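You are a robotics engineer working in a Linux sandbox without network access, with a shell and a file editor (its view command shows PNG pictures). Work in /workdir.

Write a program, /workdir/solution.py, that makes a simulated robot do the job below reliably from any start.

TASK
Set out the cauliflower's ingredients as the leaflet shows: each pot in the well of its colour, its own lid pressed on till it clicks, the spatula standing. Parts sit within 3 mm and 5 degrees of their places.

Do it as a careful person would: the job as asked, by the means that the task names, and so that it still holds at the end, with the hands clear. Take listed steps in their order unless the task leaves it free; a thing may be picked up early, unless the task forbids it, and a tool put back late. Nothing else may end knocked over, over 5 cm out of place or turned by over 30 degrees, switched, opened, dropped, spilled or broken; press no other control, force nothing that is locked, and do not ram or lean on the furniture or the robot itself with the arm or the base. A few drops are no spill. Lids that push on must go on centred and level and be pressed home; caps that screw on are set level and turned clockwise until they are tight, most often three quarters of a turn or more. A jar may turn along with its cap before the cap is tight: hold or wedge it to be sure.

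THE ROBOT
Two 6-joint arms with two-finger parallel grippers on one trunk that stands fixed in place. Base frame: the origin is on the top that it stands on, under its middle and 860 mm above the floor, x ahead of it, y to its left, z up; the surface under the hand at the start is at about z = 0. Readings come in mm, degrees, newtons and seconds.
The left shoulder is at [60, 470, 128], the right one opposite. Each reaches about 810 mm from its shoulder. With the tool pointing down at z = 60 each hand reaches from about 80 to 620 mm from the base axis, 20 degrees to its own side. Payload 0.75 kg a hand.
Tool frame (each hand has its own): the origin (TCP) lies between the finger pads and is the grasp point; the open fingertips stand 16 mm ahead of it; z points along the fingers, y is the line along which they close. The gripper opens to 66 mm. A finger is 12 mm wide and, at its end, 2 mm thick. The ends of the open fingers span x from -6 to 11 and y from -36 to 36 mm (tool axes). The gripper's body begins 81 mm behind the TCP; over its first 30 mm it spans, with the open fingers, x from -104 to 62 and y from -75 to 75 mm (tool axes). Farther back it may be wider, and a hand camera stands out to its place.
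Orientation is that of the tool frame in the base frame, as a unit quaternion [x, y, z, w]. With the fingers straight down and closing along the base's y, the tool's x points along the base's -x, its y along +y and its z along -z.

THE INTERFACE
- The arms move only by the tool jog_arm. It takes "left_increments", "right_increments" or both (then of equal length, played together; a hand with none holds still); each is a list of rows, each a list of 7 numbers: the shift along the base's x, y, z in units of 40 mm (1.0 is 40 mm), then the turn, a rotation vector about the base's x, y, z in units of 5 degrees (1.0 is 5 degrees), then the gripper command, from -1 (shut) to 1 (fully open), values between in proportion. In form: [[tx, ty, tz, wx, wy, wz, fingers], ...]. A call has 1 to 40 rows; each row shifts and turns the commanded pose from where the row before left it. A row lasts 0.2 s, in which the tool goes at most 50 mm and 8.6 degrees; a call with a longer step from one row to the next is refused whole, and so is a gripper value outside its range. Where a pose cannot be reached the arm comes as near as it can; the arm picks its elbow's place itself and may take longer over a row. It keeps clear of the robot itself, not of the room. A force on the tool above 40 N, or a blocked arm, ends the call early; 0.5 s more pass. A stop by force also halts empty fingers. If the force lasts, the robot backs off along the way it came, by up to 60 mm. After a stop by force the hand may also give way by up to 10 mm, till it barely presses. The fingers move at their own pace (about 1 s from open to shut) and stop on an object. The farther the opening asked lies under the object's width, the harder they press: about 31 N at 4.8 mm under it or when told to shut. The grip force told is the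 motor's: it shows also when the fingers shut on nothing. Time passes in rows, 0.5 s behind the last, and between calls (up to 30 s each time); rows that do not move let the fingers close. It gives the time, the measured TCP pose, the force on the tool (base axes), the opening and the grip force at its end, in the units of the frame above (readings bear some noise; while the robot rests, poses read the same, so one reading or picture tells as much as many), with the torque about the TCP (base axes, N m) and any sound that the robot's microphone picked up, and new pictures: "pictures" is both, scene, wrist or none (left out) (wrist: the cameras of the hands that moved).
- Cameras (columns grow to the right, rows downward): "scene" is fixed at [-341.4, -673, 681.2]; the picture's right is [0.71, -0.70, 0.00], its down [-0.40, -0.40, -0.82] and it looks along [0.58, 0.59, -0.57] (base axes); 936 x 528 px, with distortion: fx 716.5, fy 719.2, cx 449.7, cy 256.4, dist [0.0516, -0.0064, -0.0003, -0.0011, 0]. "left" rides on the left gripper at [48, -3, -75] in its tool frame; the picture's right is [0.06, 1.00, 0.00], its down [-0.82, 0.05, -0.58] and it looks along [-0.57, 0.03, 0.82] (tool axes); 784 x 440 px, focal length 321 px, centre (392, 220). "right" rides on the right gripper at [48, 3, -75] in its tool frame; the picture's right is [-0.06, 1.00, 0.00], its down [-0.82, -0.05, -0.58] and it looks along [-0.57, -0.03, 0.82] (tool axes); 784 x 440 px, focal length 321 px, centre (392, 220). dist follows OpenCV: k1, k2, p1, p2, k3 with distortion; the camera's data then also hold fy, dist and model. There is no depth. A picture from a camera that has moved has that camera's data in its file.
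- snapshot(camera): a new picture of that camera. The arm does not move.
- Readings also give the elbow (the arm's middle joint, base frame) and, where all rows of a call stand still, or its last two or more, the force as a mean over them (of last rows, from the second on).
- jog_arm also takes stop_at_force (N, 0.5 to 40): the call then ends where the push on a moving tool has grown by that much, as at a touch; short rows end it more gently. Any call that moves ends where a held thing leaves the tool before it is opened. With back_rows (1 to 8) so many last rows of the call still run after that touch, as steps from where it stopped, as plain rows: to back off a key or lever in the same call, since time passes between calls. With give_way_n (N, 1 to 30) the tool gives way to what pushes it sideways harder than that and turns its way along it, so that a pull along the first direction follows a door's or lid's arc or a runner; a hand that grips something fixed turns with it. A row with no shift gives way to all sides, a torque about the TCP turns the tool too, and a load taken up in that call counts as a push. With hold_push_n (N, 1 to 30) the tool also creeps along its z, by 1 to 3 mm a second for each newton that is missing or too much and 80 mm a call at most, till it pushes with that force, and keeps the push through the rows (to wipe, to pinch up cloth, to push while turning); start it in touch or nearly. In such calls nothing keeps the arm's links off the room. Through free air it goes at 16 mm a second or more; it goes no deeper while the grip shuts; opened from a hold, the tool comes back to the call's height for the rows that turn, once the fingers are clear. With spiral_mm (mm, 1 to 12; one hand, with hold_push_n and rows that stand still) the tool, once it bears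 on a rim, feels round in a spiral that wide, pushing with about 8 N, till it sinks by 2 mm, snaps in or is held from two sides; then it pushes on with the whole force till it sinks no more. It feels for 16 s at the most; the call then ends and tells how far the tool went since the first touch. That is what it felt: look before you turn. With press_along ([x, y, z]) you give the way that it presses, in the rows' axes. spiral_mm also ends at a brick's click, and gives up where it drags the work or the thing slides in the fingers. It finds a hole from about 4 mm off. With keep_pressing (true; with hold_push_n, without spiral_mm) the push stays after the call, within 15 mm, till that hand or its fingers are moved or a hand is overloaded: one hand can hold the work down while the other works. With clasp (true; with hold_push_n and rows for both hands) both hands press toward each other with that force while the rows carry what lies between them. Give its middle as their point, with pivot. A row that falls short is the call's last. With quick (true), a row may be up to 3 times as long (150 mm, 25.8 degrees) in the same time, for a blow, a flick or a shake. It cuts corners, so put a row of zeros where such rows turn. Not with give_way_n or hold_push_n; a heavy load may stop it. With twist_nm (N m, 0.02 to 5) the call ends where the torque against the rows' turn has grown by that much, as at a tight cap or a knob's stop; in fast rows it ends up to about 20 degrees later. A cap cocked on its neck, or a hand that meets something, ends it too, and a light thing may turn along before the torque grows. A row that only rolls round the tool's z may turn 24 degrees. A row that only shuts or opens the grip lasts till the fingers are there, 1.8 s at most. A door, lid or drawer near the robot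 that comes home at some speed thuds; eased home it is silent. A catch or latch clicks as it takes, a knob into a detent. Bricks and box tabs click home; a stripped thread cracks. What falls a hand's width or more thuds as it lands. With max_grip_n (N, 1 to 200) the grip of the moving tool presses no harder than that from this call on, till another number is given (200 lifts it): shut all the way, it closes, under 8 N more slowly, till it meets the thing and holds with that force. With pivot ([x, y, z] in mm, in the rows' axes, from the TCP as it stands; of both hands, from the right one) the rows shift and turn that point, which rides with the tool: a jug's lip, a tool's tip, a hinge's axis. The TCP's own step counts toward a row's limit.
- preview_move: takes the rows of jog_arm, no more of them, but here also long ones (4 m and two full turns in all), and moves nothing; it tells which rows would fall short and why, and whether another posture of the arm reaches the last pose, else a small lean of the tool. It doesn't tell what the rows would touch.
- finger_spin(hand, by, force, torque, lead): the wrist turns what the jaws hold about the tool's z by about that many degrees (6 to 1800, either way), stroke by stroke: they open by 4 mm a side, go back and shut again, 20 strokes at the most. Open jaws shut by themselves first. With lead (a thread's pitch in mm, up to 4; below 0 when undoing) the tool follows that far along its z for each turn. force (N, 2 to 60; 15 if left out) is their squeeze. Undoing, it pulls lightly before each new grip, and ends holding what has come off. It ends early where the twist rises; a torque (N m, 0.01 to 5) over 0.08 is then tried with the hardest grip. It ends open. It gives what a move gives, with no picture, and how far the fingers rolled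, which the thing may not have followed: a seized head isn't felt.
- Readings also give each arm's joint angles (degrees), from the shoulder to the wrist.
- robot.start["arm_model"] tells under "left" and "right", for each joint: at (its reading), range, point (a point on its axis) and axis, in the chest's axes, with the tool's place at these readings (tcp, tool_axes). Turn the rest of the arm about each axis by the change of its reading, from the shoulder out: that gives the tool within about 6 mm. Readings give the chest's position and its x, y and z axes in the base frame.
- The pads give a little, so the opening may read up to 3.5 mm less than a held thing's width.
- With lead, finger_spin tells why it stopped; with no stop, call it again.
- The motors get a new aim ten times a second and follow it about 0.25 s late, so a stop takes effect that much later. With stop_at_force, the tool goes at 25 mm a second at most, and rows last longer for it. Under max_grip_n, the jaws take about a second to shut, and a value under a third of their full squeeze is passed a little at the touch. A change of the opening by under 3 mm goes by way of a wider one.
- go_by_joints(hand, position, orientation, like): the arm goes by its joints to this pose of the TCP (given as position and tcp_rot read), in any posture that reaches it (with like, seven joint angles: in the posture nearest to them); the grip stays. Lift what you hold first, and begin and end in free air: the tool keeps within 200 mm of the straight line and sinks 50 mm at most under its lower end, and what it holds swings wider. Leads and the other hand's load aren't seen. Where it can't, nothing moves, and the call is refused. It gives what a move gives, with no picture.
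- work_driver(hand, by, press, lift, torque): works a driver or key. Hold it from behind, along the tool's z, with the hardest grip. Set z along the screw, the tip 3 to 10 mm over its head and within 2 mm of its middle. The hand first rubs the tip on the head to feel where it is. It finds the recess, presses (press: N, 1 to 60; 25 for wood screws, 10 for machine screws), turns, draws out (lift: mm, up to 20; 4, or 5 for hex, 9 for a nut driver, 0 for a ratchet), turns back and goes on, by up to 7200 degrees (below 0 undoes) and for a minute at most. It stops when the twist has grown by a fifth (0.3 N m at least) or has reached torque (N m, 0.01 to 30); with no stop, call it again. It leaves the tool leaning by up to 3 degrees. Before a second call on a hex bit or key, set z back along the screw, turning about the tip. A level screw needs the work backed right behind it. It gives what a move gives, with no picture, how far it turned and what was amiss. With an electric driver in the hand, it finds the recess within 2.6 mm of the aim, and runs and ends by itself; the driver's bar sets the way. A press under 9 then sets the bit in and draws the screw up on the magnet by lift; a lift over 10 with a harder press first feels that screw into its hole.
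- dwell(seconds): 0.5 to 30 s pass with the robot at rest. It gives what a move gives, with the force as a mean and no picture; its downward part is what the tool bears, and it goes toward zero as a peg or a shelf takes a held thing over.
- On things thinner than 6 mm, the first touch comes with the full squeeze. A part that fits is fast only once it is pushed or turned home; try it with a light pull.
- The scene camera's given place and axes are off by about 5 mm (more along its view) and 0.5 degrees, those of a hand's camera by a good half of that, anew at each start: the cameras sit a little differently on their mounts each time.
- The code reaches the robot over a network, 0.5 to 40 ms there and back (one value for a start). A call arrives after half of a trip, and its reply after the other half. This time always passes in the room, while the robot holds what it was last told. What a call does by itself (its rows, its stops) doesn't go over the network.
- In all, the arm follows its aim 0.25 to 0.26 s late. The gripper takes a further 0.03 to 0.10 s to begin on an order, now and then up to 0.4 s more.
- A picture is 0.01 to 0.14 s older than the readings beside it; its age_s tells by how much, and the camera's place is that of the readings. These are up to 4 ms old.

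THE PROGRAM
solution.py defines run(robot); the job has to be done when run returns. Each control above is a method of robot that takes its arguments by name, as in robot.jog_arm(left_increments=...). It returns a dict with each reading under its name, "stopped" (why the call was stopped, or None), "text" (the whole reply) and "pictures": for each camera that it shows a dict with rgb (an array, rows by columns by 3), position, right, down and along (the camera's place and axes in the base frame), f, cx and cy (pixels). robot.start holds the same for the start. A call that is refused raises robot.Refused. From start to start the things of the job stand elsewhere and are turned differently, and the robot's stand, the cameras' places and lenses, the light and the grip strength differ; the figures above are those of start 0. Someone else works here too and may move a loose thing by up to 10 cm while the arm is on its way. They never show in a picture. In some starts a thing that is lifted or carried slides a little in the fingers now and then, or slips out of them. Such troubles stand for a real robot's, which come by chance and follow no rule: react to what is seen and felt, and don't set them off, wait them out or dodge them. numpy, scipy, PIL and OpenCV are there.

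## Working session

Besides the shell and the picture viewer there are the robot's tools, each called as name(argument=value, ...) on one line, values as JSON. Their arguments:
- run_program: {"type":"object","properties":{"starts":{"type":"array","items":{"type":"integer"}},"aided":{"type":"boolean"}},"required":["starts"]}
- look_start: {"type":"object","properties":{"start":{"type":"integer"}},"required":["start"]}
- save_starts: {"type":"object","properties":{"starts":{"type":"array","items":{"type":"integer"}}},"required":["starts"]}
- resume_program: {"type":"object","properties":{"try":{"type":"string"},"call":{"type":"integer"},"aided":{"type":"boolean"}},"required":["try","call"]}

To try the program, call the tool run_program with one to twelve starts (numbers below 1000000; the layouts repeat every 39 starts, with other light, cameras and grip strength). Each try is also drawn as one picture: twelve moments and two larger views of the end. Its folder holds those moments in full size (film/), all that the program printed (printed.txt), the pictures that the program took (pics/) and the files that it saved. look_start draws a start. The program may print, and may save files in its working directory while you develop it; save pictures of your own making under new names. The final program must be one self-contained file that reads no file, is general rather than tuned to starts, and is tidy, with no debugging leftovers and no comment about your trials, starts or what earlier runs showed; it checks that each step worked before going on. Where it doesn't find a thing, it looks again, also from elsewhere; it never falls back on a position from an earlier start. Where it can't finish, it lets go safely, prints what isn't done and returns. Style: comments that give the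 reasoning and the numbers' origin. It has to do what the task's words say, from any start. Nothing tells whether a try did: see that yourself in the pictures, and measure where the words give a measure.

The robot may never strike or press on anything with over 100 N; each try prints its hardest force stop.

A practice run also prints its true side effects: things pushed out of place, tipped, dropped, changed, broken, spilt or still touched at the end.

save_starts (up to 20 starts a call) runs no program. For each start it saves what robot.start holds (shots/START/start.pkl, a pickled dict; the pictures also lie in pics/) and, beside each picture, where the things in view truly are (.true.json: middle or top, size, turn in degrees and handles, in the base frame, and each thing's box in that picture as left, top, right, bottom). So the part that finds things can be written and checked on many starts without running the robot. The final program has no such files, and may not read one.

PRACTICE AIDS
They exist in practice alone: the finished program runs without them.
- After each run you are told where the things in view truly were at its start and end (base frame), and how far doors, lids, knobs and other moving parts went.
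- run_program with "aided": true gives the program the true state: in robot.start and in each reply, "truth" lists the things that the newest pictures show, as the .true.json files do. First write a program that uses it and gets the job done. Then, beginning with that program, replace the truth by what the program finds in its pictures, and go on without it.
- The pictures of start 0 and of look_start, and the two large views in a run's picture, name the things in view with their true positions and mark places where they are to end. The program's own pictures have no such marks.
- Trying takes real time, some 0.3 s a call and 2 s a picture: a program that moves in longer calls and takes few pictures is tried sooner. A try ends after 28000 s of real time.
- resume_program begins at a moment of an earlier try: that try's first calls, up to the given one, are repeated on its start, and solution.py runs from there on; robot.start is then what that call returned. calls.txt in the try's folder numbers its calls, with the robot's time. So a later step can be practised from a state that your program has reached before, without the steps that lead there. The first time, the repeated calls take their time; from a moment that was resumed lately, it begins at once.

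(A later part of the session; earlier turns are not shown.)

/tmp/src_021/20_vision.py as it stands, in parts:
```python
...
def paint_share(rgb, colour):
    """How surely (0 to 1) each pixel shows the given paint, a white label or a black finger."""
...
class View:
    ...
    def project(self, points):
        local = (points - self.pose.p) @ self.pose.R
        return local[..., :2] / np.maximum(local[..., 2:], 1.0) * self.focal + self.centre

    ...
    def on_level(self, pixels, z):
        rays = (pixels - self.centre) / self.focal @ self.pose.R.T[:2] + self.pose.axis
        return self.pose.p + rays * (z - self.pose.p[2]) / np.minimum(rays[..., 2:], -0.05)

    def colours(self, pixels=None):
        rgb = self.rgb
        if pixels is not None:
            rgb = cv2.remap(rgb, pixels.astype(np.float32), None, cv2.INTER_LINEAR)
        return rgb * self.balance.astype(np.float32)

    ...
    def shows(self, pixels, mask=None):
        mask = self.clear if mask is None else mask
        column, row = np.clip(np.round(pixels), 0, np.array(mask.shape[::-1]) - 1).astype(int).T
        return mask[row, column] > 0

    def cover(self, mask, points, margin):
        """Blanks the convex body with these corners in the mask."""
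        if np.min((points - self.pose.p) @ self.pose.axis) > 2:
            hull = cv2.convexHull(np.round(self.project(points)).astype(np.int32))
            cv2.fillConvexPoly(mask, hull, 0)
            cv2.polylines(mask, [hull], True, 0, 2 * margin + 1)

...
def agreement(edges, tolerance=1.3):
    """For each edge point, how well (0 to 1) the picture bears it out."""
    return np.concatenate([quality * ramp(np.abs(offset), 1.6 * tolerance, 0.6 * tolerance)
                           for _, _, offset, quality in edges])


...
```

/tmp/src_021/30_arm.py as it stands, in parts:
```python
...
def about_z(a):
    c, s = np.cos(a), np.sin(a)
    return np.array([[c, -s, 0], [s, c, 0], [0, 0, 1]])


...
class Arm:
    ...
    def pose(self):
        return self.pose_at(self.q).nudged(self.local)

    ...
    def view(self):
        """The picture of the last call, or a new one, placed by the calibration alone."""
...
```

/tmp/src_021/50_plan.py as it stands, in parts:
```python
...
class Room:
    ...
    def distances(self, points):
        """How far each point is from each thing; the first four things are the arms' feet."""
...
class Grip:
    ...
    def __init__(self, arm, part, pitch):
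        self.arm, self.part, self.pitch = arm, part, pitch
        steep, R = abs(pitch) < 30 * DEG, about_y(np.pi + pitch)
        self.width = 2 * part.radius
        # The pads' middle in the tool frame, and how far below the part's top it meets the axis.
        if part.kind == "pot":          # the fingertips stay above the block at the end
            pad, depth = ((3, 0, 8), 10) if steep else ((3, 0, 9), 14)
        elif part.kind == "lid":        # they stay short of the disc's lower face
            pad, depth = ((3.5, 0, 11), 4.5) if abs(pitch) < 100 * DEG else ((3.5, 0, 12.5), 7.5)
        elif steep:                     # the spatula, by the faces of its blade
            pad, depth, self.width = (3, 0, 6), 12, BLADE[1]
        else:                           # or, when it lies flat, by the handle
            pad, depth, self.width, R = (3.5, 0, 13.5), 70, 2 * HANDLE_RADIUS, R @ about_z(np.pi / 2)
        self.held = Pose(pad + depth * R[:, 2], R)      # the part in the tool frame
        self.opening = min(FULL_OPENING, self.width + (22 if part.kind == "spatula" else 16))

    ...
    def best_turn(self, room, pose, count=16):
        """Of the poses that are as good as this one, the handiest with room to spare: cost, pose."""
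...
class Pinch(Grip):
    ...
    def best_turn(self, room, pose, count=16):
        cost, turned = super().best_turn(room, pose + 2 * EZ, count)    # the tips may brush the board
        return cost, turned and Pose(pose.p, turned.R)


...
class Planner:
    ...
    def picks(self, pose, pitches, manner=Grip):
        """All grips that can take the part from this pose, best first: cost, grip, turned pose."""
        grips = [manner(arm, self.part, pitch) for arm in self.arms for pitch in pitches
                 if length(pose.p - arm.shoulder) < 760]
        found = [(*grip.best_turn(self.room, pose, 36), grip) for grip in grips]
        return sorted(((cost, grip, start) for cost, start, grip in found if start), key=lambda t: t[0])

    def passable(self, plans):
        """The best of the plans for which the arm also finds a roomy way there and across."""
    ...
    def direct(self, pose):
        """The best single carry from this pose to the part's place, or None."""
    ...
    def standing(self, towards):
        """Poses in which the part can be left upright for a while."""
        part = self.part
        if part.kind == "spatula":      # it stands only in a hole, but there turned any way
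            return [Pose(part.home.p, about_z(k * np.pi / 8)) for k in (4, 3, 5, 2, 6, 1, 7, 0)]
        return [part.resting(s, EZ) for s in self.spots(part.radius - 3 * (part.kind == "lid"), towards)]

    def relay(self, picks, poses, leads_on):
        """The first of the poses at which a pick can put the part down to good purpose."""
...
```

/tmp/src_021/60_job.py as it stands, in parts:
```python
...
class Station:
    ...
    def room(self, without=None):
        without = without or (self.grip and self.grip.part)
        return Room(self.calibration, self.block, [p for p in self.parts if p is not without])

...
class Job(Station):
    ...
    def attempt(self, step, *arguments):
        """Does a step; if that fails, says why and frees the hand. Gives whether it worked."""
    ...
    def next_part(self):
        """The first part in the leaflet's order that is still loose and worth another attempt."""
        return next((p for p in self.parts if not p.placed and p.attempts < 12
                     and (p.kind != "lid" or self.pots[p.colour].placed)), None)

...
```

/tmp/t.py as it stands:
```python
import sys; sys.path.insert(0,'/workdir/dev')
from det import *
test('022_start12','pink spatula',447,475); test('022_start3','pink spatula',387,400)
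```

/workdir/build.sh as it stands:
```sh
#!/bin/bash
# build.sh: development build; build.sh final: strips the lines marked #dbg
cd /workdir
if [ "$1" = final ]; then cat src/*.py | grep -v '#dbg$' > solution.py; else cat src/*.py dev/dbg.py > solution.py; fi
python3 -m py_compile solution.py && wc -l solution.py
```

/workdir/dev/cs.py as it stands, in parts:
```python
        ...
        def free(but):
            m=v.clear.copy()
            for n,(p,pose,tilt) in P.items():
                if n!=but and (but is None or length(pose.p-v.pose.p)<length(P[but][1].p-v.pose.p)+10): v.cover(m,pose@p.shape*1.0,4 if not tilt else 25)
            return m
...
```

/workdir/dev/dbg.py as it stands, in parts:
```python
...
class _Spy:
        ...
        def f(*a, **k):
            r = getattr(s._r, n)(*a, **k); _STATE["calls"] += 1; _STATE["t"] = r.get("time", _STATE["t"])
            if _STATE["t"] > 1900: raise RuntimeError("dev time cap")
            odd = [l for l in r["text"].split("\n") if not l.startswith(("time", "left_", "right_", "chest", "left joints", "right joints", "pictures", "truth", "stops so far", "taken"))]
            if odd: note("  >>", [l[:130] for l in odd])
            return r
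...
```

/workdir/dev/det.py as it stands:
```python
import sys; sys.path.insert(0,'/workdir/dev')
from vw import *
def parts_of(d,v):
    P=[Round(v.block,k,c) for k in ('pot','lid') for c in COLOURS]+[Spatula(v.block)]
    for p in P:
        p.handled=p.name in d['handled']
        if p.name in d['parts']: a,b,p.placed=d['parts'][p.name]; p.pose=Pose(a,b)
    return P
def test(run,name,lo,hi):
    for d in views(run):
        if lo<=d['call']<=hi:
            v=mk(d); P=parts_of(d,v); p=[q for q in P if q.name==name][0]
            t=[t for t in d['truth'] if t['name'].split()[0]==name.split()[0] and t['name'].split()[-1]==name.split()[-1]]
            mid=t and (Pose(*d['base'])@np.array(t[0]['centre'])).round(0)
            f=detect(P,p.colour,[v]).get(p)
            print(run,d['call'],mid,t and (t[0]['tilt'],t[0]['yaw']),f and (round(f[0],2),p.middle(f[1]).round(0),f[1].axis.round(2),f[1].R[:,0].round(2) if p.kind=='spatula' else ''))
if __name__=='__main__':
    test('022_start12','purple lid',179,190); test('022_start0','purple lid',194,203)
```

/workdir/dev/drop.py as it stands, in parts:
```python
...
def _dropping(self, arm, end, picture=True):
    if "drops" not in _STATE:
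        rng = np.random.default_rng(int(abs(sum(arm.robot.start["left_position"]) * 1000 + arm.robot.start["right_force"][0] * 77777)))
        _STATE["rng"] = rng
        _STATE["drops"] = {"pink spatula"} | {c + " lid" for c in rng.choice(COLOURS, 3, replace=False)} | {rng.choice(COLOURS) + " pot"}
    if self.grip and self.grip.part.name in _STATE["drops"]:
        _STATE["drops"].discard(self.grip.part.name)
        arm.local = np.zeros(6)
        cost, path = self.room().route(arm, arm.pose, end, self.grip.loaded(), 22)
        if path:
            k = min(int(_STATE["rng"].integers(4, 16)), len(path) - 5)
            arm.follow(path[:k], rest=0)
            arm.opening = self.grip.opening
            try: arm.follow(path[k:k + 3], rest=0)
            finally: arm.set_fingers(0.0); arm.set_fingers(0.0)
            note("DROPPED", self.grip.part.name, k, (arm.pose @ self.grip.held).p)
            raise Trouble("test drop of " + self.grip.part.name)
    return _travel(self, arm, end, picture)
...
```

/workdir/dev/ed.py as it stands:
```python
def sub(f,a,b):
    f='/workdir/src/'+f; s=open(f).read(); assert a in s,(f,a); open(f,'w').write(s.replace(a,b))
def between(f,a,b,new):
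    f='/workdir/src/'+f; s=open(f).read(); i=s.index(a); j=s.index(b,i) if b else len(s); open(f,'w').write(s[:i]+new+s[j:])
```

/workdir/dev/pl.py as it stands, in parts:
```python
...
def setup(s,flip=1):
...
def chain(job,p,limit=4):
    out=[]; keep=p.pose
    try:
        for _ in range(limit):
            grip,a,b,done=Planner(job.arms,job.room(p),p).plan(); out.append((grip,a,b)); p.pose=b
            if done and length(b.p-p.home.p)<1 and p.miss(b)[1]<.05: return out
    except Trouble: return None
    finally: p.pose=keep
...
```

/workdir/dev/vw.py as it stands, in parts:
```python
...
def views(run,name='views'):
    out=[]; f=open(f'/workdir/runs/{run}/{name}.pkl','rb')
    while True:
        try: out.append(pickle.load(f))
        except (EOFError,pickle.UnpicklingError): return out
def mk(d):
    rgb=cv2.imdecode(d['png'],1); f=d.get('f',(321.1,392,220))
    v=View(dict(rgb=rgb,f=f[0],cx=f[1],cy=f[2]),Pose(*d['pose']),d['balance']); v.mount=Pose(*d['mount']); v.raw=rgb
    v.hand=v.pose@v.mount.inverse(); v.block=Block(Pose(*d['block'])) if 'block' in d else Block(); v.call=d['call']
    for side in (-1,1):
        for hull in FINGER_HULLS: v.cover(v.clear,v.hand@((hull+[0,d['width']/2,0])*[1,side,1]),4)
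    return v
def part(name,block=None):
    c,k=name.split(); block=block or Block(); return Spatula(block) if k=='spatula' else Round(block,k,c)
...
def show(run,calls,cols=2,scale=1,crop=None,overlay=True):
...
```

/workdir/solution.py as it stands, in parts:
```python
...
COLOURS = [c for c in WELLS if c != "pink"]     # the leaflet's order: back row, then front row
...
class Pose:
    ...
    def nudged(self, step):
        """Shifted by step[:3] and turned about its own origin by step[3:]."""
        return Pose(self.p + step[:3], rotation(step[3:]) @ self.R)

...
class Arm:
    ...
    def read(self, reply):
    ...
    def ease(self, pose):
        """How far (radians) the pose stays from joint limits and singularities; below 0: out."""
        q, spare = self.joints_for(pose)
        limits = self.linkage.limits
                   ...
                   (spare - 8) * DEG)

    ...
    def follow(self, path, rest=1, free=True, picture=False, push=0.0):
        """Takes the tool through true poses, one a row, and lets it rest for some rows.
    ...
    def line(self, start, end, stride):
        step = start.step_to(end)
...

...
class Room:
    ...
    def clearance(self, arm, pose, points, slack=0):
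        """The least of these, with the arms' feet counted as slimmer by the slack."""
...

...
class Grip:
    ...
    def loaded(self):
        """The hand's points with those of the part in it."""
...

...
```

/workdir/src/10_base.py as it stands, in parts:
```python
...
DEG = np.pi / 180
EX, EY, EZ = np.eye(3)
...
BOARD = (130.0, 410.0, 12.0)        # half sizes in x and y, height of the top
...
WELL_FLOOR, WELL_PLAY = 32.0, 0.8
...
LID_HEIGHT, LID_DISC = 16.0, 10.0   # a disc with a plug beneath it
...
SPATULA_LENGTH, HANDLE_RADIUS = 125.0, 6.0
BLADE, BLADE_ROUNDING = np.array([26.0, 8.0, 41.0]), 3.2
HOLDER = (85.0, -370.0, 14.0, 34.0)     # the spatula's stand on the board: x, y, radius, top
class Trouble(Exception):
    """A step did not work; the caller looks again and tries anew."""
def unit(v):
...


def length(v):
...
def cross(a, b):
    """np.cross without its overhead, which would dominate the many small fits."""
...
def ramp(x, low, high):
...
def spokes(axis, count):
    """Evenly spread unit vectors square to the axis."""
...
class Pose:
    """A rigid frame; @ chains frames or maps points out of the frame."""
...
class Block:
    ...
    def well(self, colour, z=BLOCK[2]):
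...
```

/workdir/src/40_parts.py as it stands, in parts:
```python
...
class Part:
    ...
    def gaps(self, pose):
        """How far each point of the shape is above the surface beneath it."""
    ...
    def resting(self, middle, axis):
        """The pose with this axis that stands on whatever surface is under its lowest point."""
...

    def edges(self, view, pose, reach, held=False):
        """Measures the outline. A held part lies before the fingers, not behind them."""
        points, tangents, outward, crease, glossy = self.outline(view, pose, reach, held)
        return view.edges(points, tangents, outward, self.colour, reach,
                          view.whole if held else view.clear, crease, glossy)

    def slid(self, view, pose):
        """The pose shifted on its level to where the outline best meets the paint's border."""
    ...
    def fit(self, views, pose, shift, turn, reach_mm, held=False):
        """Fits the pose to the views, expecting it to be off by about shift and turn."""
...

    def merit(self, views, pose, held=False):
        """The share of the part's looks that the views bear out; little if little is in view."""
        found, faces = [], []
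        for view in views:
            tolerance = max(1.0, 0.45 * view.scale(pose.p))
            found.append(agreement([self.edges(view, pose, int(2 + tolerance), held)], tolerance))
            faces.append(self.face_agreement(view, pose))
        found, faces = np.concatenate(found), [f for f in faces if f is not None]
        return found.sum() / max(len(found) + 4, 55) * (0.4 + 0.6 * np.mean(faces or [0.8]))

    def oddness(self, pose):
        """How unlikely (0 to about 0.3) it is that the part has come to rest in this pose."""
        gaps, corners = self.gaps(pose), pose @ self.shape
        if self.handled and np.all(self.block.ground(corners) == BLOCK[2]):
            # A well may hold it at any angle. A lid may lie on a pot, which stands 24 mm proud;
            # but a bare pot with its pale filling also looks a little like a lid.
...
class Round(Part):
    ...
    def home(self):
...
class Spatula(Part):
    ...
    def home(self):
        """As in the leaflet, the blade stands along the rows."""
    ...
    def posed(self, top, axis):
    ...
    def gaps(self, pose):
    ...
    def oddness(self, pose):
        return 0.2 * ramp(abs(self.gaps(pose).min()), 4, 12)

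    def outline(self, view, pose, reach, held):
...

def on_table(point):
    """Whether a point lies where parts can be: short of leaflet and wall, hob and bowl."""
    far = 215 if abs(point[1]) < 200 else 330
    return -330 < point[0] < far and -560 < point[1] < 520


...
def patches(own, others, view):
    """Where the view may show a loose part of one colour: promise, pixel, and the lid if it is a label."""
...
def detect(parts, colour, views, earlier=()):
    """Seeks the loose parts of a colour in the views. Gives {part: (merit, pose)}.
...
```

```bash
cd /workdir && cat > /tmp/e.py <<'E'
import sys; sys.path.insert(0,'/workdir/dev')
from ed import *
sub('40_parts.py','''        return 0.2 * ramp(abs(self.gaps(pose).min()), 4, 12)
''','''        gap = abs(self.gaps(pose).min())
        return 0.2 * ramp(gap, 4, 12) + 0.4 * ramp(gap, 12, 30)
''')
between('40_parts.py','''    def edges(self, view, pose, reach, held=False):
        """Measures the blade and''','''

def on_table''','''    def handle_edges(self, view, pose, reach, held):
        """Measures the handle where the blade leaves it free."""
        eye = view.pose.p - pose.p
        flank = unit(cross(pose.axis, eye))
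        sets = [(pose.p - depth * pose.axis + HANDLE_RADIUS * side, pose.axis, side)
                for depth in np.arange(BLADE[2] + 4, self.height - self.entry * (not held), 5)
                for side in (flank, -flank)]
        sets += [(pose.p - self.height * pose.axis + HANDLE_RADIUS * out, cross(pose.axis, out), out)
                 for out in spokes(pose.axis, 32) if held and out @ eye > HANDLE_RADIUS]
        mask = view.clear.copy()
        view.cover(mask, pose @ self.shape[:8], 0)
        return view.edges(*map(np.array, zip(*sets)), "wood", reach, mask, glossy=1)

    def edges(self, view, pose, reach, held=False):
        """Measures the blade and, once that has settled, the handle."""
        blade = super().edges(view, pose, reach, held)
        if reach > 8 and not held:
            return blade
        return [np.concatenate(pair) for pair in zip(blade, self.handle_edges(view, pose, reach, held))]

    def face_agreement(self, view, pose):
        pixels = view.project(pose @ np.array([(x, 0, -z) for x in (-8, 0, 8) for z in (8, 20, 32)]))
        pixels = pixels[view.shows(pixels)]
        return paint_share(view.colours(pixels[None]), self.colour).mean() if len(pixels) else None

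    def belief(self, views, pose):
        """The blade looks the same either way round; of a lying spatula the handle has to show too."""
        shown = max(agreement([self.handle_edges(v, pose, 4, False)], 2.0).sum() for v in views)
        return super().belief(views, pose) - 0.3 * (pose.axis[2] < 0.7) * ramp(shown, 4, 1)

    def settled(self, views, pose):
        return self.fit(views, pose, 2, 0.05, 2)

    def guesses(self, view, pixel):
        """Standing in the holder or in the block, turned any way; or lying, flat or on edge."""
        for floor in (BOARD[2], WELL_FLOOR):
            top = view.on_level(pixel, floor + self.height - BLADE[2] / 2) + BLADE[2] / 2 * EZ
            for turn in np.arange(4) * np.pi / 4:
                yield Pose(top, about_z(turn))
        for axis in list(spokes(EZ, 12)) * self.handled:
            ground = self.block.ground(view.on_level(pixel, 20) - 40 * axis)
            flat = self.posed(view.on_level(pixel, ground + HANDLE_RADIUS) + BLADE[2] / 2 * axis, axis)
            yield flat
            yield Pose(flat.p, flat.R @ about_z(np.pi / 2))
''')
E
python3 /tmp/e.py; cat >> /tmp/t.py <<'E'
v=mk([d for d in views('022_start12') if d['call']==449][0]); p=part('pink spatula',v.block)
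for ax,mid in (([-.79,.61,0],[21,-366,17.5]),([.79,-.61,0],[-47,-313,17.5])):
    ax=unit(np.array(ax)); pose=p.fit([v],p.posed(np.array(mid)+62.5*ax,ax),3,.1,3); print(p.merit([v],pose),agreement([p.handle_edges(v,pose,4,False)],2.).round(2))
E
python3 /tmp/t.py | sed 's/np.float64//g; s/array//g'
```

```text
022_start12 447 [  22. -364.   18.] (90, 52.0) ((0.57), ([ -22., -357.,   75.]), ([0.02, 0.08, 1.  ]), ([-0.79,  0.61, -0.03]))
022_start12 448 [  22. -364.   18.] (90, 52.0) ((0.72), ([  21., -366.,   17.]), ([-0.79,  0.61,  0.01]), ([-0.61, -0.79,  0.05]))
022_start12 449 [  22. -364.   18.] (90, 52.0) ((0.6), ([  19., -361.,   10.]), ([-0.79,  0.61,  0.  ]), ([-0.61, -0.78, -0.12]))
022_start12 450 [  22. -364.   18.] (90, 52.0) ((0.67), ([  22., -369.,   16.]), ([-0.79,  0.61, -0.07]), ([-0.58, -0.78, -0.24]))
022_start12 455 [  22. -364.   18.] (90, 52.0) ((0.7), ([  21., -366.,   17.]), ([-0.79,  0.62, -0.01]), ([-0.62, -0.78,  0.04]))
022_start12 456 [  22. -364.   18.] (90, 52.0) ((0.58), ([  19., -361.,    9.]), ([-0.79,  0.61,  0.02]), ([-0.61, -0.79, -0.13]))
022_start12 461 [  22. -364.   18.] (90, 52.0) ((0.69), ([  20., -366.,   17.]), ([-0.78,  0.62, -0.02]), ([-0.62, -0.78,  0.05]))
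022_start12 462 [  22. -364.   18.] (90, 52.0) ((0.52), ([  20., -361.,    8.]), ([-0.8 ,  0.6 ,  0.04]), ([-0.6 , -0.79, -0.14]))
022_start12 463 [  22. -364.   18.] (90, 52.0) None
022_start12 468 [  22. -364.   18.] (90, 52.0) ((0.57), ([ -42., -356.,   76.]), ([-0.16, -0.04,  0.99]), ([-0.76,  0.64, -0.1 ]))
022_start12 469 [  22. -364.   18.] (90, 52.0) ((0.64), ([  22., -365.,   12.]), ([-0.79,  0.62,  0.  ]), ([-0.61, -0.78,  0.14]))
022_start12 470 [  22. -364.   18.] (90, 52.0) ((0.63), ([  19., -361.,   10.]), ([-0.79,  0.61,  0.  ]), ([-0.61, -0.79, -0.13]))
022_start12 471 [  22. -364.   18.] (90, 52.0) None
022_start3 387 [  37. -405.   18.] (94, -8.0) None
022_start3 388 [  37. -405.   18.] (94, -8.0) None
022_start3 389 [  37. -405.   18.] (94, -8.0) None
022_start3 390 [  37. -405.   18.] (94, -8.0) None
022_start3 391 [  37. -405.   18.] (94, -8.0) None
022_start3 392 [  37. -405.   18.] (94, -8.0) ((0.74), ([  37., -406.,   18.]), ([-0.42, -0.9 , -0.1 ]), ([-0.25,  0.01,  0.97]))
022_start3 393 [  37. -405.   18.] (94, -8.0) ((0.61), ([  38., -406.,   15.]), ([-0.43, -0.9 , -0.06]), ([-0.22,  0.04,  0.98]))
022_start3 394 [  37. -405.   18.] (94, -8.0) ((0.48), ([  44., -404.,    5.]), ([-0.46, -0.88,  0.04]), ([ 0.25, -0.18, -0.95]))
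022_start3 395 [  37. -405.   18.] (94, -8.0) ((0.78), ([  37., -406.,   19.]), ([-0.41, -0.9 , -0.12]), ([-0.26, -0.01,  0.96]))
022_start3 400 [  37. -405.   18.] (94, -8.0) ((0.85), ([  39., -405.,   16.]), ([-0.42, -0.9 , -0.11]), ([-0.31,  0.03,  0.95]))
0.6670237267977791 [0.45 0.58 0.45 0.43 0.45 0.45 0.45 0.38 0.45 0.45 0.45 0.45 0.45 0.45 0.45 0.45 0.45 0.45 0.45 0.45 0.45 0.45 0.48 0.45 0.47 0.45]
0.6406922672669608 [0. 0. 0. 0. 0. 0. 0. 0. 0. 0. 0. 0. 0. 0. 0. 0. 0. 0. 0.]
```

```bash
cd /workdir && cat > /tmp/e.py <<'E'
import sys; sys.path.insert(0,'/workdir/dev')
from ed import *
between('40_parts.py','''    def belief(self, views, pose):
        """The blade looks''','''    def guesses(self, view, pixel):
        """Standing in the holder''','''    def belief(self, views, pose):
        """The blade looks the same either way round, so of a fallen spatula the handle has to show."""
        handle = np.concatenate([agreement([self.handle_edges(v, pose, 4, False)], 2.0) for v in views])
        due = self.handled and (pose.axis[2] < 0.7 or len(handle) > 8)
        return super().belief(views, pose) - 0.3 * due * ramp(handle.sum() / (len(handle) + 6), 0.2, 0.05)

    def settled(self, views, pose):
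        if pose.axis[2] > 0.7:
            return self.fit(views, pose, 2, 0.05, 2)
        for _ in range(2):      # a lying one is moved along the line of sight till it touches down
            middle = self.middle(pose)
            drop = middle[2] - self.gaps(pose).min()
            pose = pose + (views[-1].on_level(views[-1].project(middle), drop) - middle)
            pose = self.fit(views, pose, np.array([2, 2, 0.4]), 0.05, 2)
        return pose

''')
E
python3 /tmp/e.py; cat > /tmp/t2.py <<'E'
import sys; sys.path.insert(0,'/workdir/dev')
from det import *
for d in views('022_start3'):
    if d['call'] in (388,390):
        v=mk(d); P=parts_of(d,v); p=P[-1]
        for c in patches([p],[q for q in P[:-1] if q.pose],v):
            print(d['call'],c)
            for g in p.guesses(v,c[1]):
                if g.axis@[-.42,-.9,0]>.9:
                    s=p.slid(v,g); f=p.fit([v],s,4,.25,4); print('  ',p.middle(g).round(),g.axis.round(2),g.R[:,0].round(1),p.middle(s).round(),p.middle(f).round(),f.axis.round(2),p.merit([v],f),p.oddness(f),p.belief([v],f))
E
python3 /tmp/t.py | sed 's/np.float64//g; s/array//g' | head -23; python3 /tmp/t2.py
```

```text
022_start12 447 [  22. -364.   18.] (90, 52.0) None
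022_start12 448 [  22. -364.   18.] (90, 52.0) ((0.7), ([  20., -365.,   17.]), ([-0.8 ,  0.6 ,  0.05]), ([-0.59, -0.8 ,  0.09]))
022_start12 449 [  22. -364.   18.] (90, 52.0) None
022_start12 450 [  22. -364.   18.] (90, 52.0) ((0.68), ([  19., -367.,   18.]), ([-0.79,  0.61,  0.05]), ([-0.57, -0.71, -0.4 ]))
022_start12 455 [  22. -364.   18.] (90, 52.0) ((0.7), ([  20., -366.,   16.]), ([-0.79,  0.61,  0.02]), ([-0.61, -0.79,  0.06]))
022_start12 456 [  22. -364.   18.] (90, 52.0) ((0.44), ([  16., -366.,   22.]), ([-0.82,  0.54,  0.18]), ([0.41, 0.33, 0.85]))
022_start12 461 [  22. -364.   18.] (90, 52.0) ((0.72), ([  20., -366.,   18.]), ([-0.78,  0.62, -0.02]), ([-0.62, -0.78,  0.07]))
022_start12 462 [  22. -364.   18.] (90, 52.0) ((0.45), ([  17., -366.,   22.]), ([-0.83,  0.53,  0.18]), ([0.4 , 0.32, 0.86]))
022_start12 463 [  22. -364.   18.] (90, 52.0) None
022_start12 468 [  22. -364.   18.] (90, 52.0) ((0.52), ([  18., -366.,   20.]), ([-0.81,  0.57,  0.16]), ([-0.52, -0.81,  0.26]))
022_start12 469 [  22. -364.   18.] (90, 52.0) ((0.67), ([  20., -366.,   18.]), ([-0.79,  0.62,  0.02]), ([-0.6 , -0.77,  0.2 ]))
022_start12 470 [  22. -364.   18.] (90, 52.0) ((0.46), ([  16., -367.,   25.]), ([-0.83,  0.53,  0.2 ]), ([0.39, 0.27, 0.88]))
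022_start12 471 [  22. -364.   18.] (90, 52.0) None
022_start3 387 [  37. -405.   18.] (94, -8.0) None
022_start3 388 [  37. -405.   18.] (94, -8.0) None
022_start3 389 [  37. -405.   18.] (94, -8.0) None
022_start3 390 [  37. -405.   18.] (94, -8.0) ((0.42), ([  32., -407.,   33.]), ([-0.53, -0.79,  0.31]), ([-0.09,  0.41,  0.91]))
022_start3 391 [  37. -405.   18.] (94, -8.0) None
022_start3 392 [  37. -405.   18.] (94, -8.0) ((0.74), ([  36., -406.,   19.]), ([-0.43, -0.9 , -0.08]), ([-0.25,  0.03,  0.97]))
022_start3 393 [  37. -405.   18.] (94, -8.0) ((0.59), ([  38., -406.,   17.]), ([-0.43, -0.9 , -0.05]), ([-0.2 ,  0.05,  0.98]))
022_start3 394 [  37. -405.   18.] (94, -8.0) ((0.68), ([  39., -405.,   18.]), ([-0.47, -0.88,  0.07]), ([ 0.21, -0.19, -0.96]))
022_start3 395 [  37. -405.   18.] (94, -8.0) ((0.75), ([  36., -406.,   21.]), ([-0.41, -0.9 , -0.12]), ([-0.27, -0.01,  0.96]))
022_start3 400 [  37. -405.   18.] (94, -8.0) ((0.82), ([  38., -405.,   20.]), ([-0.42, -0.9 , -0.1 ]), ([-0.31,  0.04,  0.95]))
388 (np.float64(0.2830251401194346), array([264.44,  60.71]), None)
   [  39. -409.   18.] [-0.5  -0.87  0.  ] [ 0.9 -0.5  0. ] [  30. -406.   18.] [  26. -407.   30.] [-0.43 -0.88 -0.21] 0.20593871461375823 0.09735394425384612 0.10858477035991211
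   [  39. -409.   18.] [-0.5  -0.87  0.  ] [ 0. -0.  1.] [  38. -410.   18.] [  37. -417.   -2.] [-0.49 -0.83  0.26] 0.4098978339110527 0.6000000000000001 -0.19010216608894737
390 (np.float64(0.26280258015795793), array([332.61, 171.68]), None)
   [  39. -408.   18.] [-0.5  -0.87  0.  ] [ 0.9 -0.5  0. ] [  32. -406.   18.] [  26. -410.   41.] [-0.32 -0.89 -0.34] 0.38580208494873913 0.07756881650759509 0.30823326844114407
   [  39. -408.   18.] [-0.5  -0.87  0.  ] [ 0. -0.  1.] [  41. -411.   18.] [  42. -414.   -1.] [-0.52 -0.81  0.27] 0.7760538943335048 0.6000000000000001 0.1760538943335047
```

```bash
cd /workdir && cat > /tmp/e.py <<'E'
import sys; sys.path.insert(0,'/workdir/dev')
from ed import *
between('40_parts.py','''    def settled(self, views, pose):
        if pose.axis[2] > 0.7:''','''    def guesses(self, view, pixel):
        """Standing in the holder''','''    def fit(self, views, pose, shift, turn, reach_mm, held=False):
        """A lying spatula is kept near its level: the small blade tells little of depth and tilt."""
        if pose.axis[2] < 0.7 and not held:
            shift, turn = np.minimum(shift, [4, 4, 0.4]), np.minimum(turn, [0.03, 0.03, 0.3])
        return super().fit(views, pose, shift, turn, reach_mm, held)

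    def settled(self, views, pose):
        return self.fit(views, pose, 2, 0.05, 2)

''')
E
python3 /tmp/e.py; python3 /tmp/t.py | sed 's/np.float64//g; s/array//g' | head -23; python3 /tmp/t2.py
```

```text
022_start12 447 [  22. -364.   18.] (90, 52.0) None
022_start12 448 [  22. -364.   18.] (90, 52.0) ((0.72), ([  21., -366.,   17.]), ([-0.79,  0.61,  0.02]), ([-0.61, -0.79,  0.05]))
022_start12 449 [  22. -364.   18.] (90, 52.0) ((0.55), ([  20., -364.,   13.]), ([-0.8 ,  0.59,  0.07]), ([-0.59, -0.81,  0.05]))
022_start12 450 [  22. -364.   18.] (90, 52.0) ((0.65), ([  20., -368.,   16.]), ([-0.79,  0.61,  0.01]), ([-0.61, -0.78, -0.15]))
022_start12 455 [  22. -364.   18.] (90, 52.0) ((0.7), ([  20., -365.,   16.]), ([-0.79,  0.61,  0.02]), ([-0.61, -0.79,  0.06]))
022_start12 456 [  22. -364.   18.] (90, 52.0) ((0.53), ([  20., -363.,   13.]), ([-0.81,  0.59,  0.08]), ([-0.59, -0.81,  0.04]))
022_start12 461 [  22. -364.   18.] (90, 52.0) ((0.71), ([  20., -366.,   18.]), ([-0.79,  0.62, -0.  ]), ([-0.62, -0.78,  0.07]))
022_start12 462 [  22. -364.   18.] (90, 52.0) ((0.54), ([  20., -363.,   12.]), ([-0.81,  0.59,  0.08]), ([-0.58, -0.81,  0.05]))
022_start12 463 [  22. -364.   18.] (90, 52.0) None
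022_start12 468 [  22. -364.   18.] (90, 52.0) ((0.56), ([  21., -365.,   13.]), ([-0.8 ,  0.6 ,  0.07]), ([-0.59, -0.8 ,  0.13]))
022_start12 469 [  22. -364.   18.] (90, 52.0) ((0.62), ([  21., -365.,   14.]), ([-0.79,  0.61,  0.05]), ([-0.59, -0.79,  0.14]))
022_start12 470 [  22. -364.   18.] (90, 52.0) ((0.55), ([  20., -363.,   13.]), ([-0.81,  0.59,  0.07]), ([-0.59, -0.81,  0.03]))
022_start12 471 [  22. -364.   18.] (90, 52.0) None
022_start3 387 [  37. -405.   18.] (94, -8.0) None
022_start3 388 [  37. -405.   18.] (94, -8.0) None
022_start3 389 [  37. -405.   18.] (94, -8.0) None
022_start3 390 [  37. -405.   18.] (94, -8.0) ((0.69), ([  35., -411.,   18.]), ([-0.42, -0.91, -0.  ]), ([-0.3 ,  0.14,  0.94]))
022_start3 391 [  37. -405.   18.] (94, -8.0) None
022_start3 392 [  37. -405.   18.] (94, -8.0) ((0.62), ([  40., -403.,   16.]), ([-0.38, -0.91, -0.15]), ([-0.24, -0.05,  0.97]))
022_start3 393 [  37. -405.   18.] (94, -8.0) ((0.49), ([  38., -405.,   12.]), ([-0.44, -0.89, -0.09]), ([-0.25,  0.02,  0.97]))
022_start3 394 [  37. -405.   18.] (94, -8.0) ((0.54), ([  44., -404.,    5.]), ([-0.46, -0.89,  0.02]), ([-0.24,  0.14,  0.96]))
022_start3 395 [  37. -405.   18.] (94, -8.0) ((0.68), ([  36., -406.,   21.]), ([-0.45, -0.89, -0.06]), ([-0.25,  0.06,  0.97]))
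022_start3 400 [  37. -405.   18.] (94, -8.0) ((0.8), ([  38., -406.,   18.]), ([-0.46, -0.89,  0.  ]), ([-0.26,  0.13,  0.96]))
388 (np.float64(0.2830251401194346), array([264.44,  60.71]), None)
   [  39. -409.   18.] [-0.5  -0.87  0.  ] [ 0.9 -0.5  0. ] [  30. -406.   18.] [  28. -406.   18.] [-0.47 -0.88  0.  ] 0.1911212374369299 0.0 0.1911212374369299
   [  39. -409.   18.] [-0.5  -0.87  0.  ] [ 0. -0.  1.] [  38. -410.   18.] [  36. -411.   18.] [-0.47 -0.88 -0.  ] 0.5439932365189155 0.0 0.5439932365189155
390 (np.float64(0.26280258015795793), array([332.61, 171.68]), None)
   [  39. -408.   18.] [-0.5  -0.87  0.  ] [ 0.9 -0.5  0. ] [  32. -406.   18.] [  32. -406.   18.] [-0.53 -0.85  0.  ] 0.205432740666391 0.0 0.205432740666391
   [  39. -408.   18.] [-0.5  -0.87  0.  ] [ 0. -0.  1.] [  41. -411.   18.] [  37. -412.   18.] [-0.39 -0.92 -0.  ] 0.2787151220662814 0.0 0.2787151220662814
```

```bash
cd /workdir && cat > /tmp/e.py <<'E'
import sys; sys.path.insert(0,'/workdir/dev')
from ed import *
between('40_parts.py','''    def belief(self, views, pose):
        """The blade looks''','''    def settled(self, views, pose):
        return self.fit(views, pose, 2, 0.05, 2)''','''    def merit(self, views, pose, held=False):
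        """The blade looks the same either way round, so of a lying spatula the handle has to show."""
        merit = super().merit(views, pose, held)
        if pose.axis[2] > 0.7 or held:
            return merit
        handle = np.concatenate([agreement([self.handle_edges(v, pose, 4, held)], 2.0) for v in views])
        return merit * (0.5 + 0.5 * ramp(handle.sum() / (len(handle) + 6), 0.05, 0.2))

    def fit(self, views, pose, shift, turn, reach_mm, held=False):
        """A lying spatula is kept near its level: one view of the small blade tells little of that."""
        if pose.axis[2] < 0.7 and not held and len(views) == 1:
            shift, turn = np.minimum(shift, [4, 4, 0.4]), np.minimum(turn, [0.03, 0.03, 0.3])
        return super().fit(views, pose, shift, turn, reach_mm, held)

''')
sub('40_parts.py','''        gap = abs(self.gaps(pose).min())
        return 0.2 * ramp(gap, 4, 12) + 0.4 * ramp(gap, 12, 30)
''','''        gap, foot = abs(self.gaps(pose).min()), pose @ (-self.height * EZ)
        from_hole = min(length((foot - hole)[:2]) for hole in (HOLDER[:3], self.block.well("pink")))
        unpropped = self.handled and pose.axis[2] > 0.7 and from_hole > 15
        return 0.2 * ramp(gap, 4, 12) + 0.4 * ramp(gap, 12, 30) + 0.1 * unpropped
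''')
E
python3 /tmp/e.py; python3 /tmp/t.py | sed 's/np.float64//g; s/array//g' | head -23
cat > /tmp/t3.py <<'E'
import sys; sys.path.insert(0,'/workdir/dev')
from det import *
for run,sets in (('022_start12',((447,448),(448,449),(449,450),(455,456),(448,449,450))),('022_start3',((390,392),(392,393),(393,394),(394,395),(392,393,394)))):
    D={d['call']:d for d in views(run)}
    for s in sets:
        V=[mk(D[c]) for c in s]; P=parts_of(D[s[-1]],V[-1]); p=P[-1]; f=detect(P,'pink',V[-1:],V[:-1]).get(p)
        print(run,s,f and (round(f[0],2),p.middle(f[1]).round(0),f[1].axis.round(2),f[1].R[:,0].round(2),p.gaps(f[1]).min().round(1)))
E
python3 /tmp/t3.py | sed 's/np.float64//g; s/array//g'
```

```text
022_start12 447 [  22. -364.   18.] (90, 52.0) ((0.47), ([ -22., -357.,   75.]), ([0.02, 0.08, 1.  ]), ([-0.79,  0.61, -0.03]))
022_start12 448 [  22. -364.   18.] (90, 52.0) ((0.72), ([  21., -366.,   17.]), ([-0.79,  0.61,  0.02]), ([-0.61, -0.79,  0.05]))
022_start12 449 [  22. -364.   18.] (90, 52.0) ((0.55), ([  20., -364.,   13.]), ([-0.8 ,  0.59,  0.07]), ([-0.59, -0.81,  0.05]))
022_start12 450 [  22. -364.   18.] (90, 52.0) ((0.65), ([  20., -368.,   16.]), ([-0.79,  0.61,  0.01]), ([-0.61, -0.78, -0.15]))
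022_start12 455 [  22. -364.   18.] (90, 52.0) ((0.7), ([  20., -365.,   16.]), ([-0.79,  0.61,  0.02]), ([-0.61, -0.79,  0.06]))
022_start12 456 [  22. -364.   18.] (90, 52.0) ((0.53), ([  20., -363.,   13.]), ([-0.81,  0.59,  0.08]), ([-0.59, -0.81,  0.04]))
022_start12 461 [  22. -364.   18.] (90, 52.0) ((0.71), ([  20., -366.,   18.]), ([-0.79,  0.62, -0.  ]), ([-0.62, -0.78,  0.07]))
022_start12 462 [  22. -364.   18.] (90, 52.0) ((0.54), ([  20., -363.,   12.]), ([-0.81,  0.59,  0.08]), ([-0.58, -0.81,  0.05]))
022_start12 463 [  22. -364.   18.] (90, 52.0) None
022_start12 468 [  22. -364.   18.] (90, 52.0) ((0.56), ([  21., -365.,   13.]), ([-0.8 ,  0.6 ,  0.07]), ([-0.59, -0.8 ,  0.13]))
022_start12 469 [  22. -364.   18.] (90, 52.0) ((0.62), ([  21., -365.,   14.]), ([-0.79,  0.61,  0.05]), ([-0.59, -0.79,  0.14]))
022_start12 470 [  22. -364.   18.] (90, 52.0) ((0.55), ([  20., -363.,   13.]), ([-0.81,  0.59,  0.07]), ([-0.59, -0.81,  0.03]))
022_start12 471 [  22. -364.   18.] (90, 52.0) None
022_start3 387 [  37. -405.   18.] (94, -8.0) None
022_start3 388 [  37. -405.   18.] (94, -8.0) None
022_start3 389 [  37. -405.   18.] (94, -8.0) None
022_start3 390 [  37. -405.   18.] (94, -8.0) ((0.69), ([  35., -411.,   18.]), ([-0.42, -0.91, -0.  ]), ([-0.3 ,  0.14,  0.94]))
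022_start3 391 [  37. -405.   18.] (94, -8.0) None
022_start3 392 [  37. -405.   18.] (94, -8.0) ((0.62), ([  40., -403.,   16.]), ([-0.38, -0.91, -0.15]), ([-0.24, -0.05,  0.97]))
022_start3 393 [  37. -405.   18.] (94, -8.0) ((0.49), ([  38., -405.,   12.]), ([-0.44, -0.89, -0.09]), ([-0.25,  0.02,  0.97]))
022_start3 394 [  37. -405.   18.] (94, -8.0) ((0.54), ([  44., -404.,    5.]), ([-0.46, -0.89,  0.02]), ([-0.24,  0.14,  0.96]))
022_start3 395 [  37. -405.   18.] (94, -8.0) ((0.68), ([  36., -406.,   21.]), ([-0.45, -0.89, -0.06]), ([-0.25,  0.06,  0.97]))
022_start3 400 [  37. -405.   18.] (94, -8.0) ((0.8), ([  38., -406.,   18.]), ([-0.46, -0.89,  0.  ]), ([-0.26,  0.13,  0.96]))
022_start12 (447, 448) ((0.57), ([  19., -366.,   20.]), ([-0.79,  0.61,  0.01]), ([-0.61, -0.78,  0.13]), (1.3))
022_start12 (448, 449) ((0.65), ([  20., -365.,   17.]), ([-0.8 ,  0.6 ,  0.06]), ([-0.59, -0.8 ,  0.1 ]), (-4.9))
022_start12 (449, 450) ((0.52), ([  19., -367.,   20.]), ([-0.79,  0.62, -0.  ]), ([-0.61, -0.78,  0.13]), (1.7))
022_start12 (455, 456) ((0.59), ([  20., -365.,   16.]), ([-0.8 ,  0.59,  0.08]), ([-0.58, -0.81,  0.11]), (-7.4))
022_start12 (448, 449, 450) ((0.58), ([  19., -367.,   20.]), ([-0.78,  0.62, -0.  ]), ([-0.62, -0.78,  0.11]), (1.9))
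022_start3 (390, 392) ((0.54), ([  37., -405.,   19.]), ([-0.36, -0.91, -0.18]), ([-0.28, -0.08,  0.96]), (-5.5))
022_start3 (392, 393) ((0.49), ([  38., -405.,   12.]), ([-0.44, -0.89, -0.09]), ([-0.25,  0.02,  0.97]), (-7.2))
022_start3 (393, 394) ((0.63), ([  38., -407.,   19.]), ([-0.43, -0.9 , -0.09]), ([-0.3 ,  0.05,  0.95]), (-0.6))
022_start3 (394, 395) ((0.67), ([  39., -407.,   15.]), ([-0.44, -0.9 , -0.06]), ([-0.24,  0.05,  0.97]), (-2.3))
022_start3 (392, 393, 394) ((0.6), ([  38., -406.,   17.]), ([-0.44, -0.9 , -0.07]), ([-0.23,  0.03,  0.97]), (-1.4))
```

```bash
cd /workdir && cat > /tmp/e.py <<'E'
import sys; sys.path.insert(0,'/workdir/dev')
from ed import *
sub('50_plan.py','''        else:                           # or, when it lies flat, by the handle
            pad, depth, self.width, R = (3.5, 0, 13.5), 70, 2 * HANDLE_RADIUS, R @ about_z(np.pi / 2)
''','''        else:                           # or, when it has fallen, by the handle, however it is rolled
            pad, depth, self.width = (3.5, 0, 13.5), 70, 2 * HANDLE_RADIUS
            R = R @ about_z(-np.arctan2(part.pose.R[2, 1], part.pose.R[2, 0]))
''')
E
python3 /tmp/e.py; cat > dev/mc.py <<'E'
"""planner on random fallen parts: mc.py spatula|flip|edge|pot N"""
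import sys; sys.path.insert(0,'/workdir/dev')
from pl import *
import time
def one(a):
    kind,seed=a; rng=np.random.default_rng(seed); job=setup(int(rng.integers(39)))
    for p in job.pots.values(): p.pose=p.home
    lids=list(job.lids.values())
    if kind=='spatula': k=7; p=job.parts[-1]
    elif kind=='pot': k=0; p=list(job.pots.values())[rng.integers(7)]
    else: k=rng.integers(7); p=lids[k]
    for q in lids[:k]: q.pose=q.home
    src=p.pose.p if p.pose is not None and kind!='pot' else np.array([rng.uniform(-150,150),rng.uniform(150,350)*(1 if kind=='pot' else -1),0])
    p.handled=True; room=job.room(p)
    for _ in range(500):
        mid=src+(p.home.p-src)*rng.uniform(0,.5)+rng.normal(0,30,3); w=about_z(rng.uniform(0,7))@EX
        pose=p.resting(mid,w if kind in('spatula','edge') else -EZ)
        if kind=='spatula' and rng.random()<.25: pose=Pose(pose.p,pose.R@about_z(1.4))
        pts=pose@p.shape
        if np.ptp(job.block.ground(pts))==0 and room.distances(pts+[0,0,1]).min()>0 and room.distances(p.middle(pose)[None]).min()>5: break
    else: return None
    p.pose=pose; t=time.process_time(); ch=chain(job,p,5)
    return seed,p.name,p.middle(pose).round().tolist(),pose.axis.round(1).tolist(),ch and [(g.arm.side[0],round(g.pitch/DEG)) for g,_,_ in ch],round(time.process_time()-t),(-job.calibration.base.p[:2]).round().tolist()
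if __name__=='__main__':
    from multiprocessing import Pool
    with Pool(2) as pool: R=[r for r in pool.imap(one,[(sys.argv[1],s) for s in range(int(sys.argv[2]))]) if r]
    for r in R:
        if not r[4] or '-v' in sys.argv: print(*r)
    print(sys.argv[1],'ok',sum(bool(r[4]) for r in R),'of',len(R),'max cpu',max(r[5] for r in R),'carries',np.bincount([len(r[4] or []) for r in R]))
E
python3 - <<'E'
import numpy as np
# check: level direction in part frame maps onto tool y
def az(a): c,s=np.cos(a),np.sin(a); return np.array([[c,-s,0],[s,c,0],[0,0,1]])
R0=np.array([[0,0,1],[1,0,0],[0,1,0.]])
for r in (0,.5,1.5):
    R=R0@az(r); l=R.T@np.array([0,1,0.]); print((az(-np.arctan2(R[2,1],R[2,0]))@l).round(2))
E
time python3 dev/mc.py spatula 30; time python3 dev/mc.py flip 30
```

```text
[ 0. -1.  0.]
[ 0. -1.  0.]
[ 0. -1.  0.]
2 pink spatula [55.0, -293.0, 18.0] [0.1, -1.0, 0.0] None 0 [320.0, 50.0]
3 pink spatula [49.0, -251.0, 18.0] [-0.9, -0.5, 0.0] None 0 [320.0, -50.0]
7 pink spatula [17.0, -291.0, 18.0] [-0.4, 0.9, 0.0] None 0 [320.0, -50.0]
11 pink spatula [56.0, -323.0, 18.0] [-0.9, -0.4, 0.0] None 0 [320.0, -50.0]
12 pink spatula [46.0, -236.0, 18.0] [-0.0, 1.0, 0.0] None 0 [320.0, 50.0]
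13 pink spatula [58.0, -266.0, 18.0] [0.9, 0.3, 0.0] None 0 [270.0, 0.0]
16 pink spatula [34.0, -254.0, 18.0] [0.4, 0.9, 0.0] None 0 [320.0, 50.0]
17 pink spatula [31.0, -245.0, 18.0] [-0.7, 0.7, 0.0] None 0 [320.0, 50.0]
19 pink spatula [37.0, -278.0, 18.0] [0.3, -1.0, 0.0] None 0 [270.0, 0.0]
20 pink spatula [-9.0, -225.0, 18.0] [-0.3, 0.9, 0.0] None 0 [270.0, 0.0]
22 pink spatula [33.0, -365.0, 18.0] [0.8, 0.6, 0.0] None 0 [320.0, 50.0]
23 pink spatula [38.0, -323.0, 18.0] [0.1, -1.0, 0.0] None 0 [320.0, 50.0]
28 pink spatula [21.0, -280.0, 18.0] [-0.7, 0.7, 0.0] None 0 [320.0, -50.0]
spatula ok 17 of 30 max cpu 0 carries [13 17]
1 orange lid [-181.0, -64.0, 8.0] [0.0, 0.0, -1.0] None 1 [320.0, 50.0]
5 red lid [-110.0, -77.0, 20.0] [0.0, 0.0, -1.0] None 1 [270.0, 0.0]
9 blue lid [158.0, 48.0, 8.0] [0.0, 0.0, -1.0] None 1 [320.0, -50.0]
18 yellow lid [153.0, -204.0, 8.0] [0.0, 0.0, -1.0] None 0 [270.0, 0.0]
flip ok 26 of 30 max cpu 2 carries [ 4  0  0 26]
real	0m2.202s
user	0m3.796s
sys	0m0.181s

real	0m25.478s
user	0m48.983s
sys	0m0.161s
```

```bash
cd /workdir && cat > /tmp/e.py <<'E'
import sys; sys.path.insert(0,'/workdir/dev')
from ed import *
between('50_plan.py','''    def relay(self, picks, poses, leads_on):''',None,'''    def relay(self, picks, poses, leads_on):
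        """The first of the poses at which a pick can put the part down to good purpose."""
        for pose in poses if picks else ():
            into_well = self.part.kind == "spatula" and pose.axis[2] > 0.9
            plans = [(cost + more, (grip, start, end, into_well)) for cost, grip, start in picks[:8]
                     for more, end in [grip.best_turn(self.room, pose)] if end]
            plan = plans and leads_on(pose) and self.passable(plans)
            if plan:
                return plan
        return None

    def options(self):
        """Ways to get on with the part, the most direct first; None for each that won't do."""
        part, pose = self.part, self.part.pose
        yield self.direct(pose)
        stands = self.standing((pose.p + part.home.p) / 2)
        yield self.relay(self.picks(pose, self.STANDING), stands, self.direct)
        if part.height == LID_HEIGHT and pose.axis[2] > 0.9:
            yield self.relay(self.picks(pose, self.STANDING[:7], Pinch), stands, self.direct)
        # Too far from upright for one swing of the hand, or hemmed in: lay it where the hand has room.
        spots = self.spots(max(28, part.height / 2), pose.p)[:30]
        yield self.relay(self.picks(pose, self.TURNING), (part.resting(s, way) for s in spots for way in spokes(EZ, 8)),
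                         lambda then: any(cost < 1.6 for cost, _, _ in self.picks(then, self.STANDING[-4:])))
        yield self.relay(self.picks(pose, self.STANDING[:7] + np.pi), (part.resting(s, -EZ) for s in spots),
                         lambda then: self.picks(then, self.TURNING))

    def plan(self):
        """Gives the grip, the part's poses at both ends, and whether it ends in its well."""
        plan = next(filter(None, self.options()), None)
        if not plan:
            self.part.attempts += 2     # that won't change till other things are out of the way
            raise Trouble(f"no way to take the {self.part.name} from where it is")
        return plan
''')
between('60_job.py','''    def next_part(self):''',None,'''    def next_part(self, patience):
        """The first part in the leaflet's order that is still loose and worth another attempt."""
        return next((p for p in self.parts if not p.placed and p.attempts < patience
                     and (p.kind != "lid" or self.pots[p.colour].placed)), None)

    def assemble(self):
        """Places all parts. One that gives much trouble waits till the others are out of its way."""
        for patience in (7, 12, 15, 15):
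            while part := self.next_part(patience):
                part.attempts += 1
                self.attempt(self.carry, part)
            if self.attempt(self.inspect) and not self.next_part(15):
                break
''')
E
python3 /tmp/e.py; time python3 dev/mc.py spatula 40; time python3 dev/mc.py flip 40;  time python3 dev/mc.py edge 40
```

```text
spatula ok 40 of 40 max cpu 0 carries [ 0 24 16]
flip ok 40 of 40 max cpu 27 carries [ 0  0  0 34  6]
4 blue lid [-17.0, -182.0, 34.0] [1.0, 0.0, 0.0] None 1 [320.0, 50.0]
21 red lid [10.0, -87.0, 65.0] [0.8, 0.6, 0.0] None 1 [270.0, 0.0]
edge ok 38 of 40 max cpu 3 carries [ 2  0 26 12]
real	0m4.605s
user	0m8.588s
sys	0m0.163s

real	0m57.294s
user	1m44.614s
sys	0m0.198s

real	0m23.176s
user	0m43.912s
sys	0m0.168s
```

```bash
cd /workdir && python3 - <<'E'
s=open('dev/drop.py').read()
s=s.replace('''            arm.opening = self.grip.opening
            try: arm.follow(path[k:k + 3], rest=0)
''','''            tilt = (15 if self.grip.part.kind == "spatula" else 55) * DEG
            for w in spokes(EZ, 8)[_STATE["rng"].permutation(8)]:
                to = path[k].nudged(np.r_[0, 0, 25, w * tilt])
                if all(arm.ease(p) > 0 and self.room().clearance(arm, p, self.grip.loaded()) > 14 for p in arm.line(path[k], to, 22)):
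                    arm.follow(arm.line(path[k], to, 22), rest=0); path = [to] * 30
                    break
            arm.opening = self.grip.opening
            try: arm.follow(path[k:k + 3], rest=0)
''').replace('integers(4, 16)','integers(7, 14)').replace('| {rng.choice(COLOURS) + " pot"}','| {rng.choice(COLOURS) + " pot"}')
open('dev/drop.py','w').write(s)
E
./build.sh && cat dev/drop.py >> solution.py && python3 -m py_compile solution.py
```

```text
2202 solution.py
```

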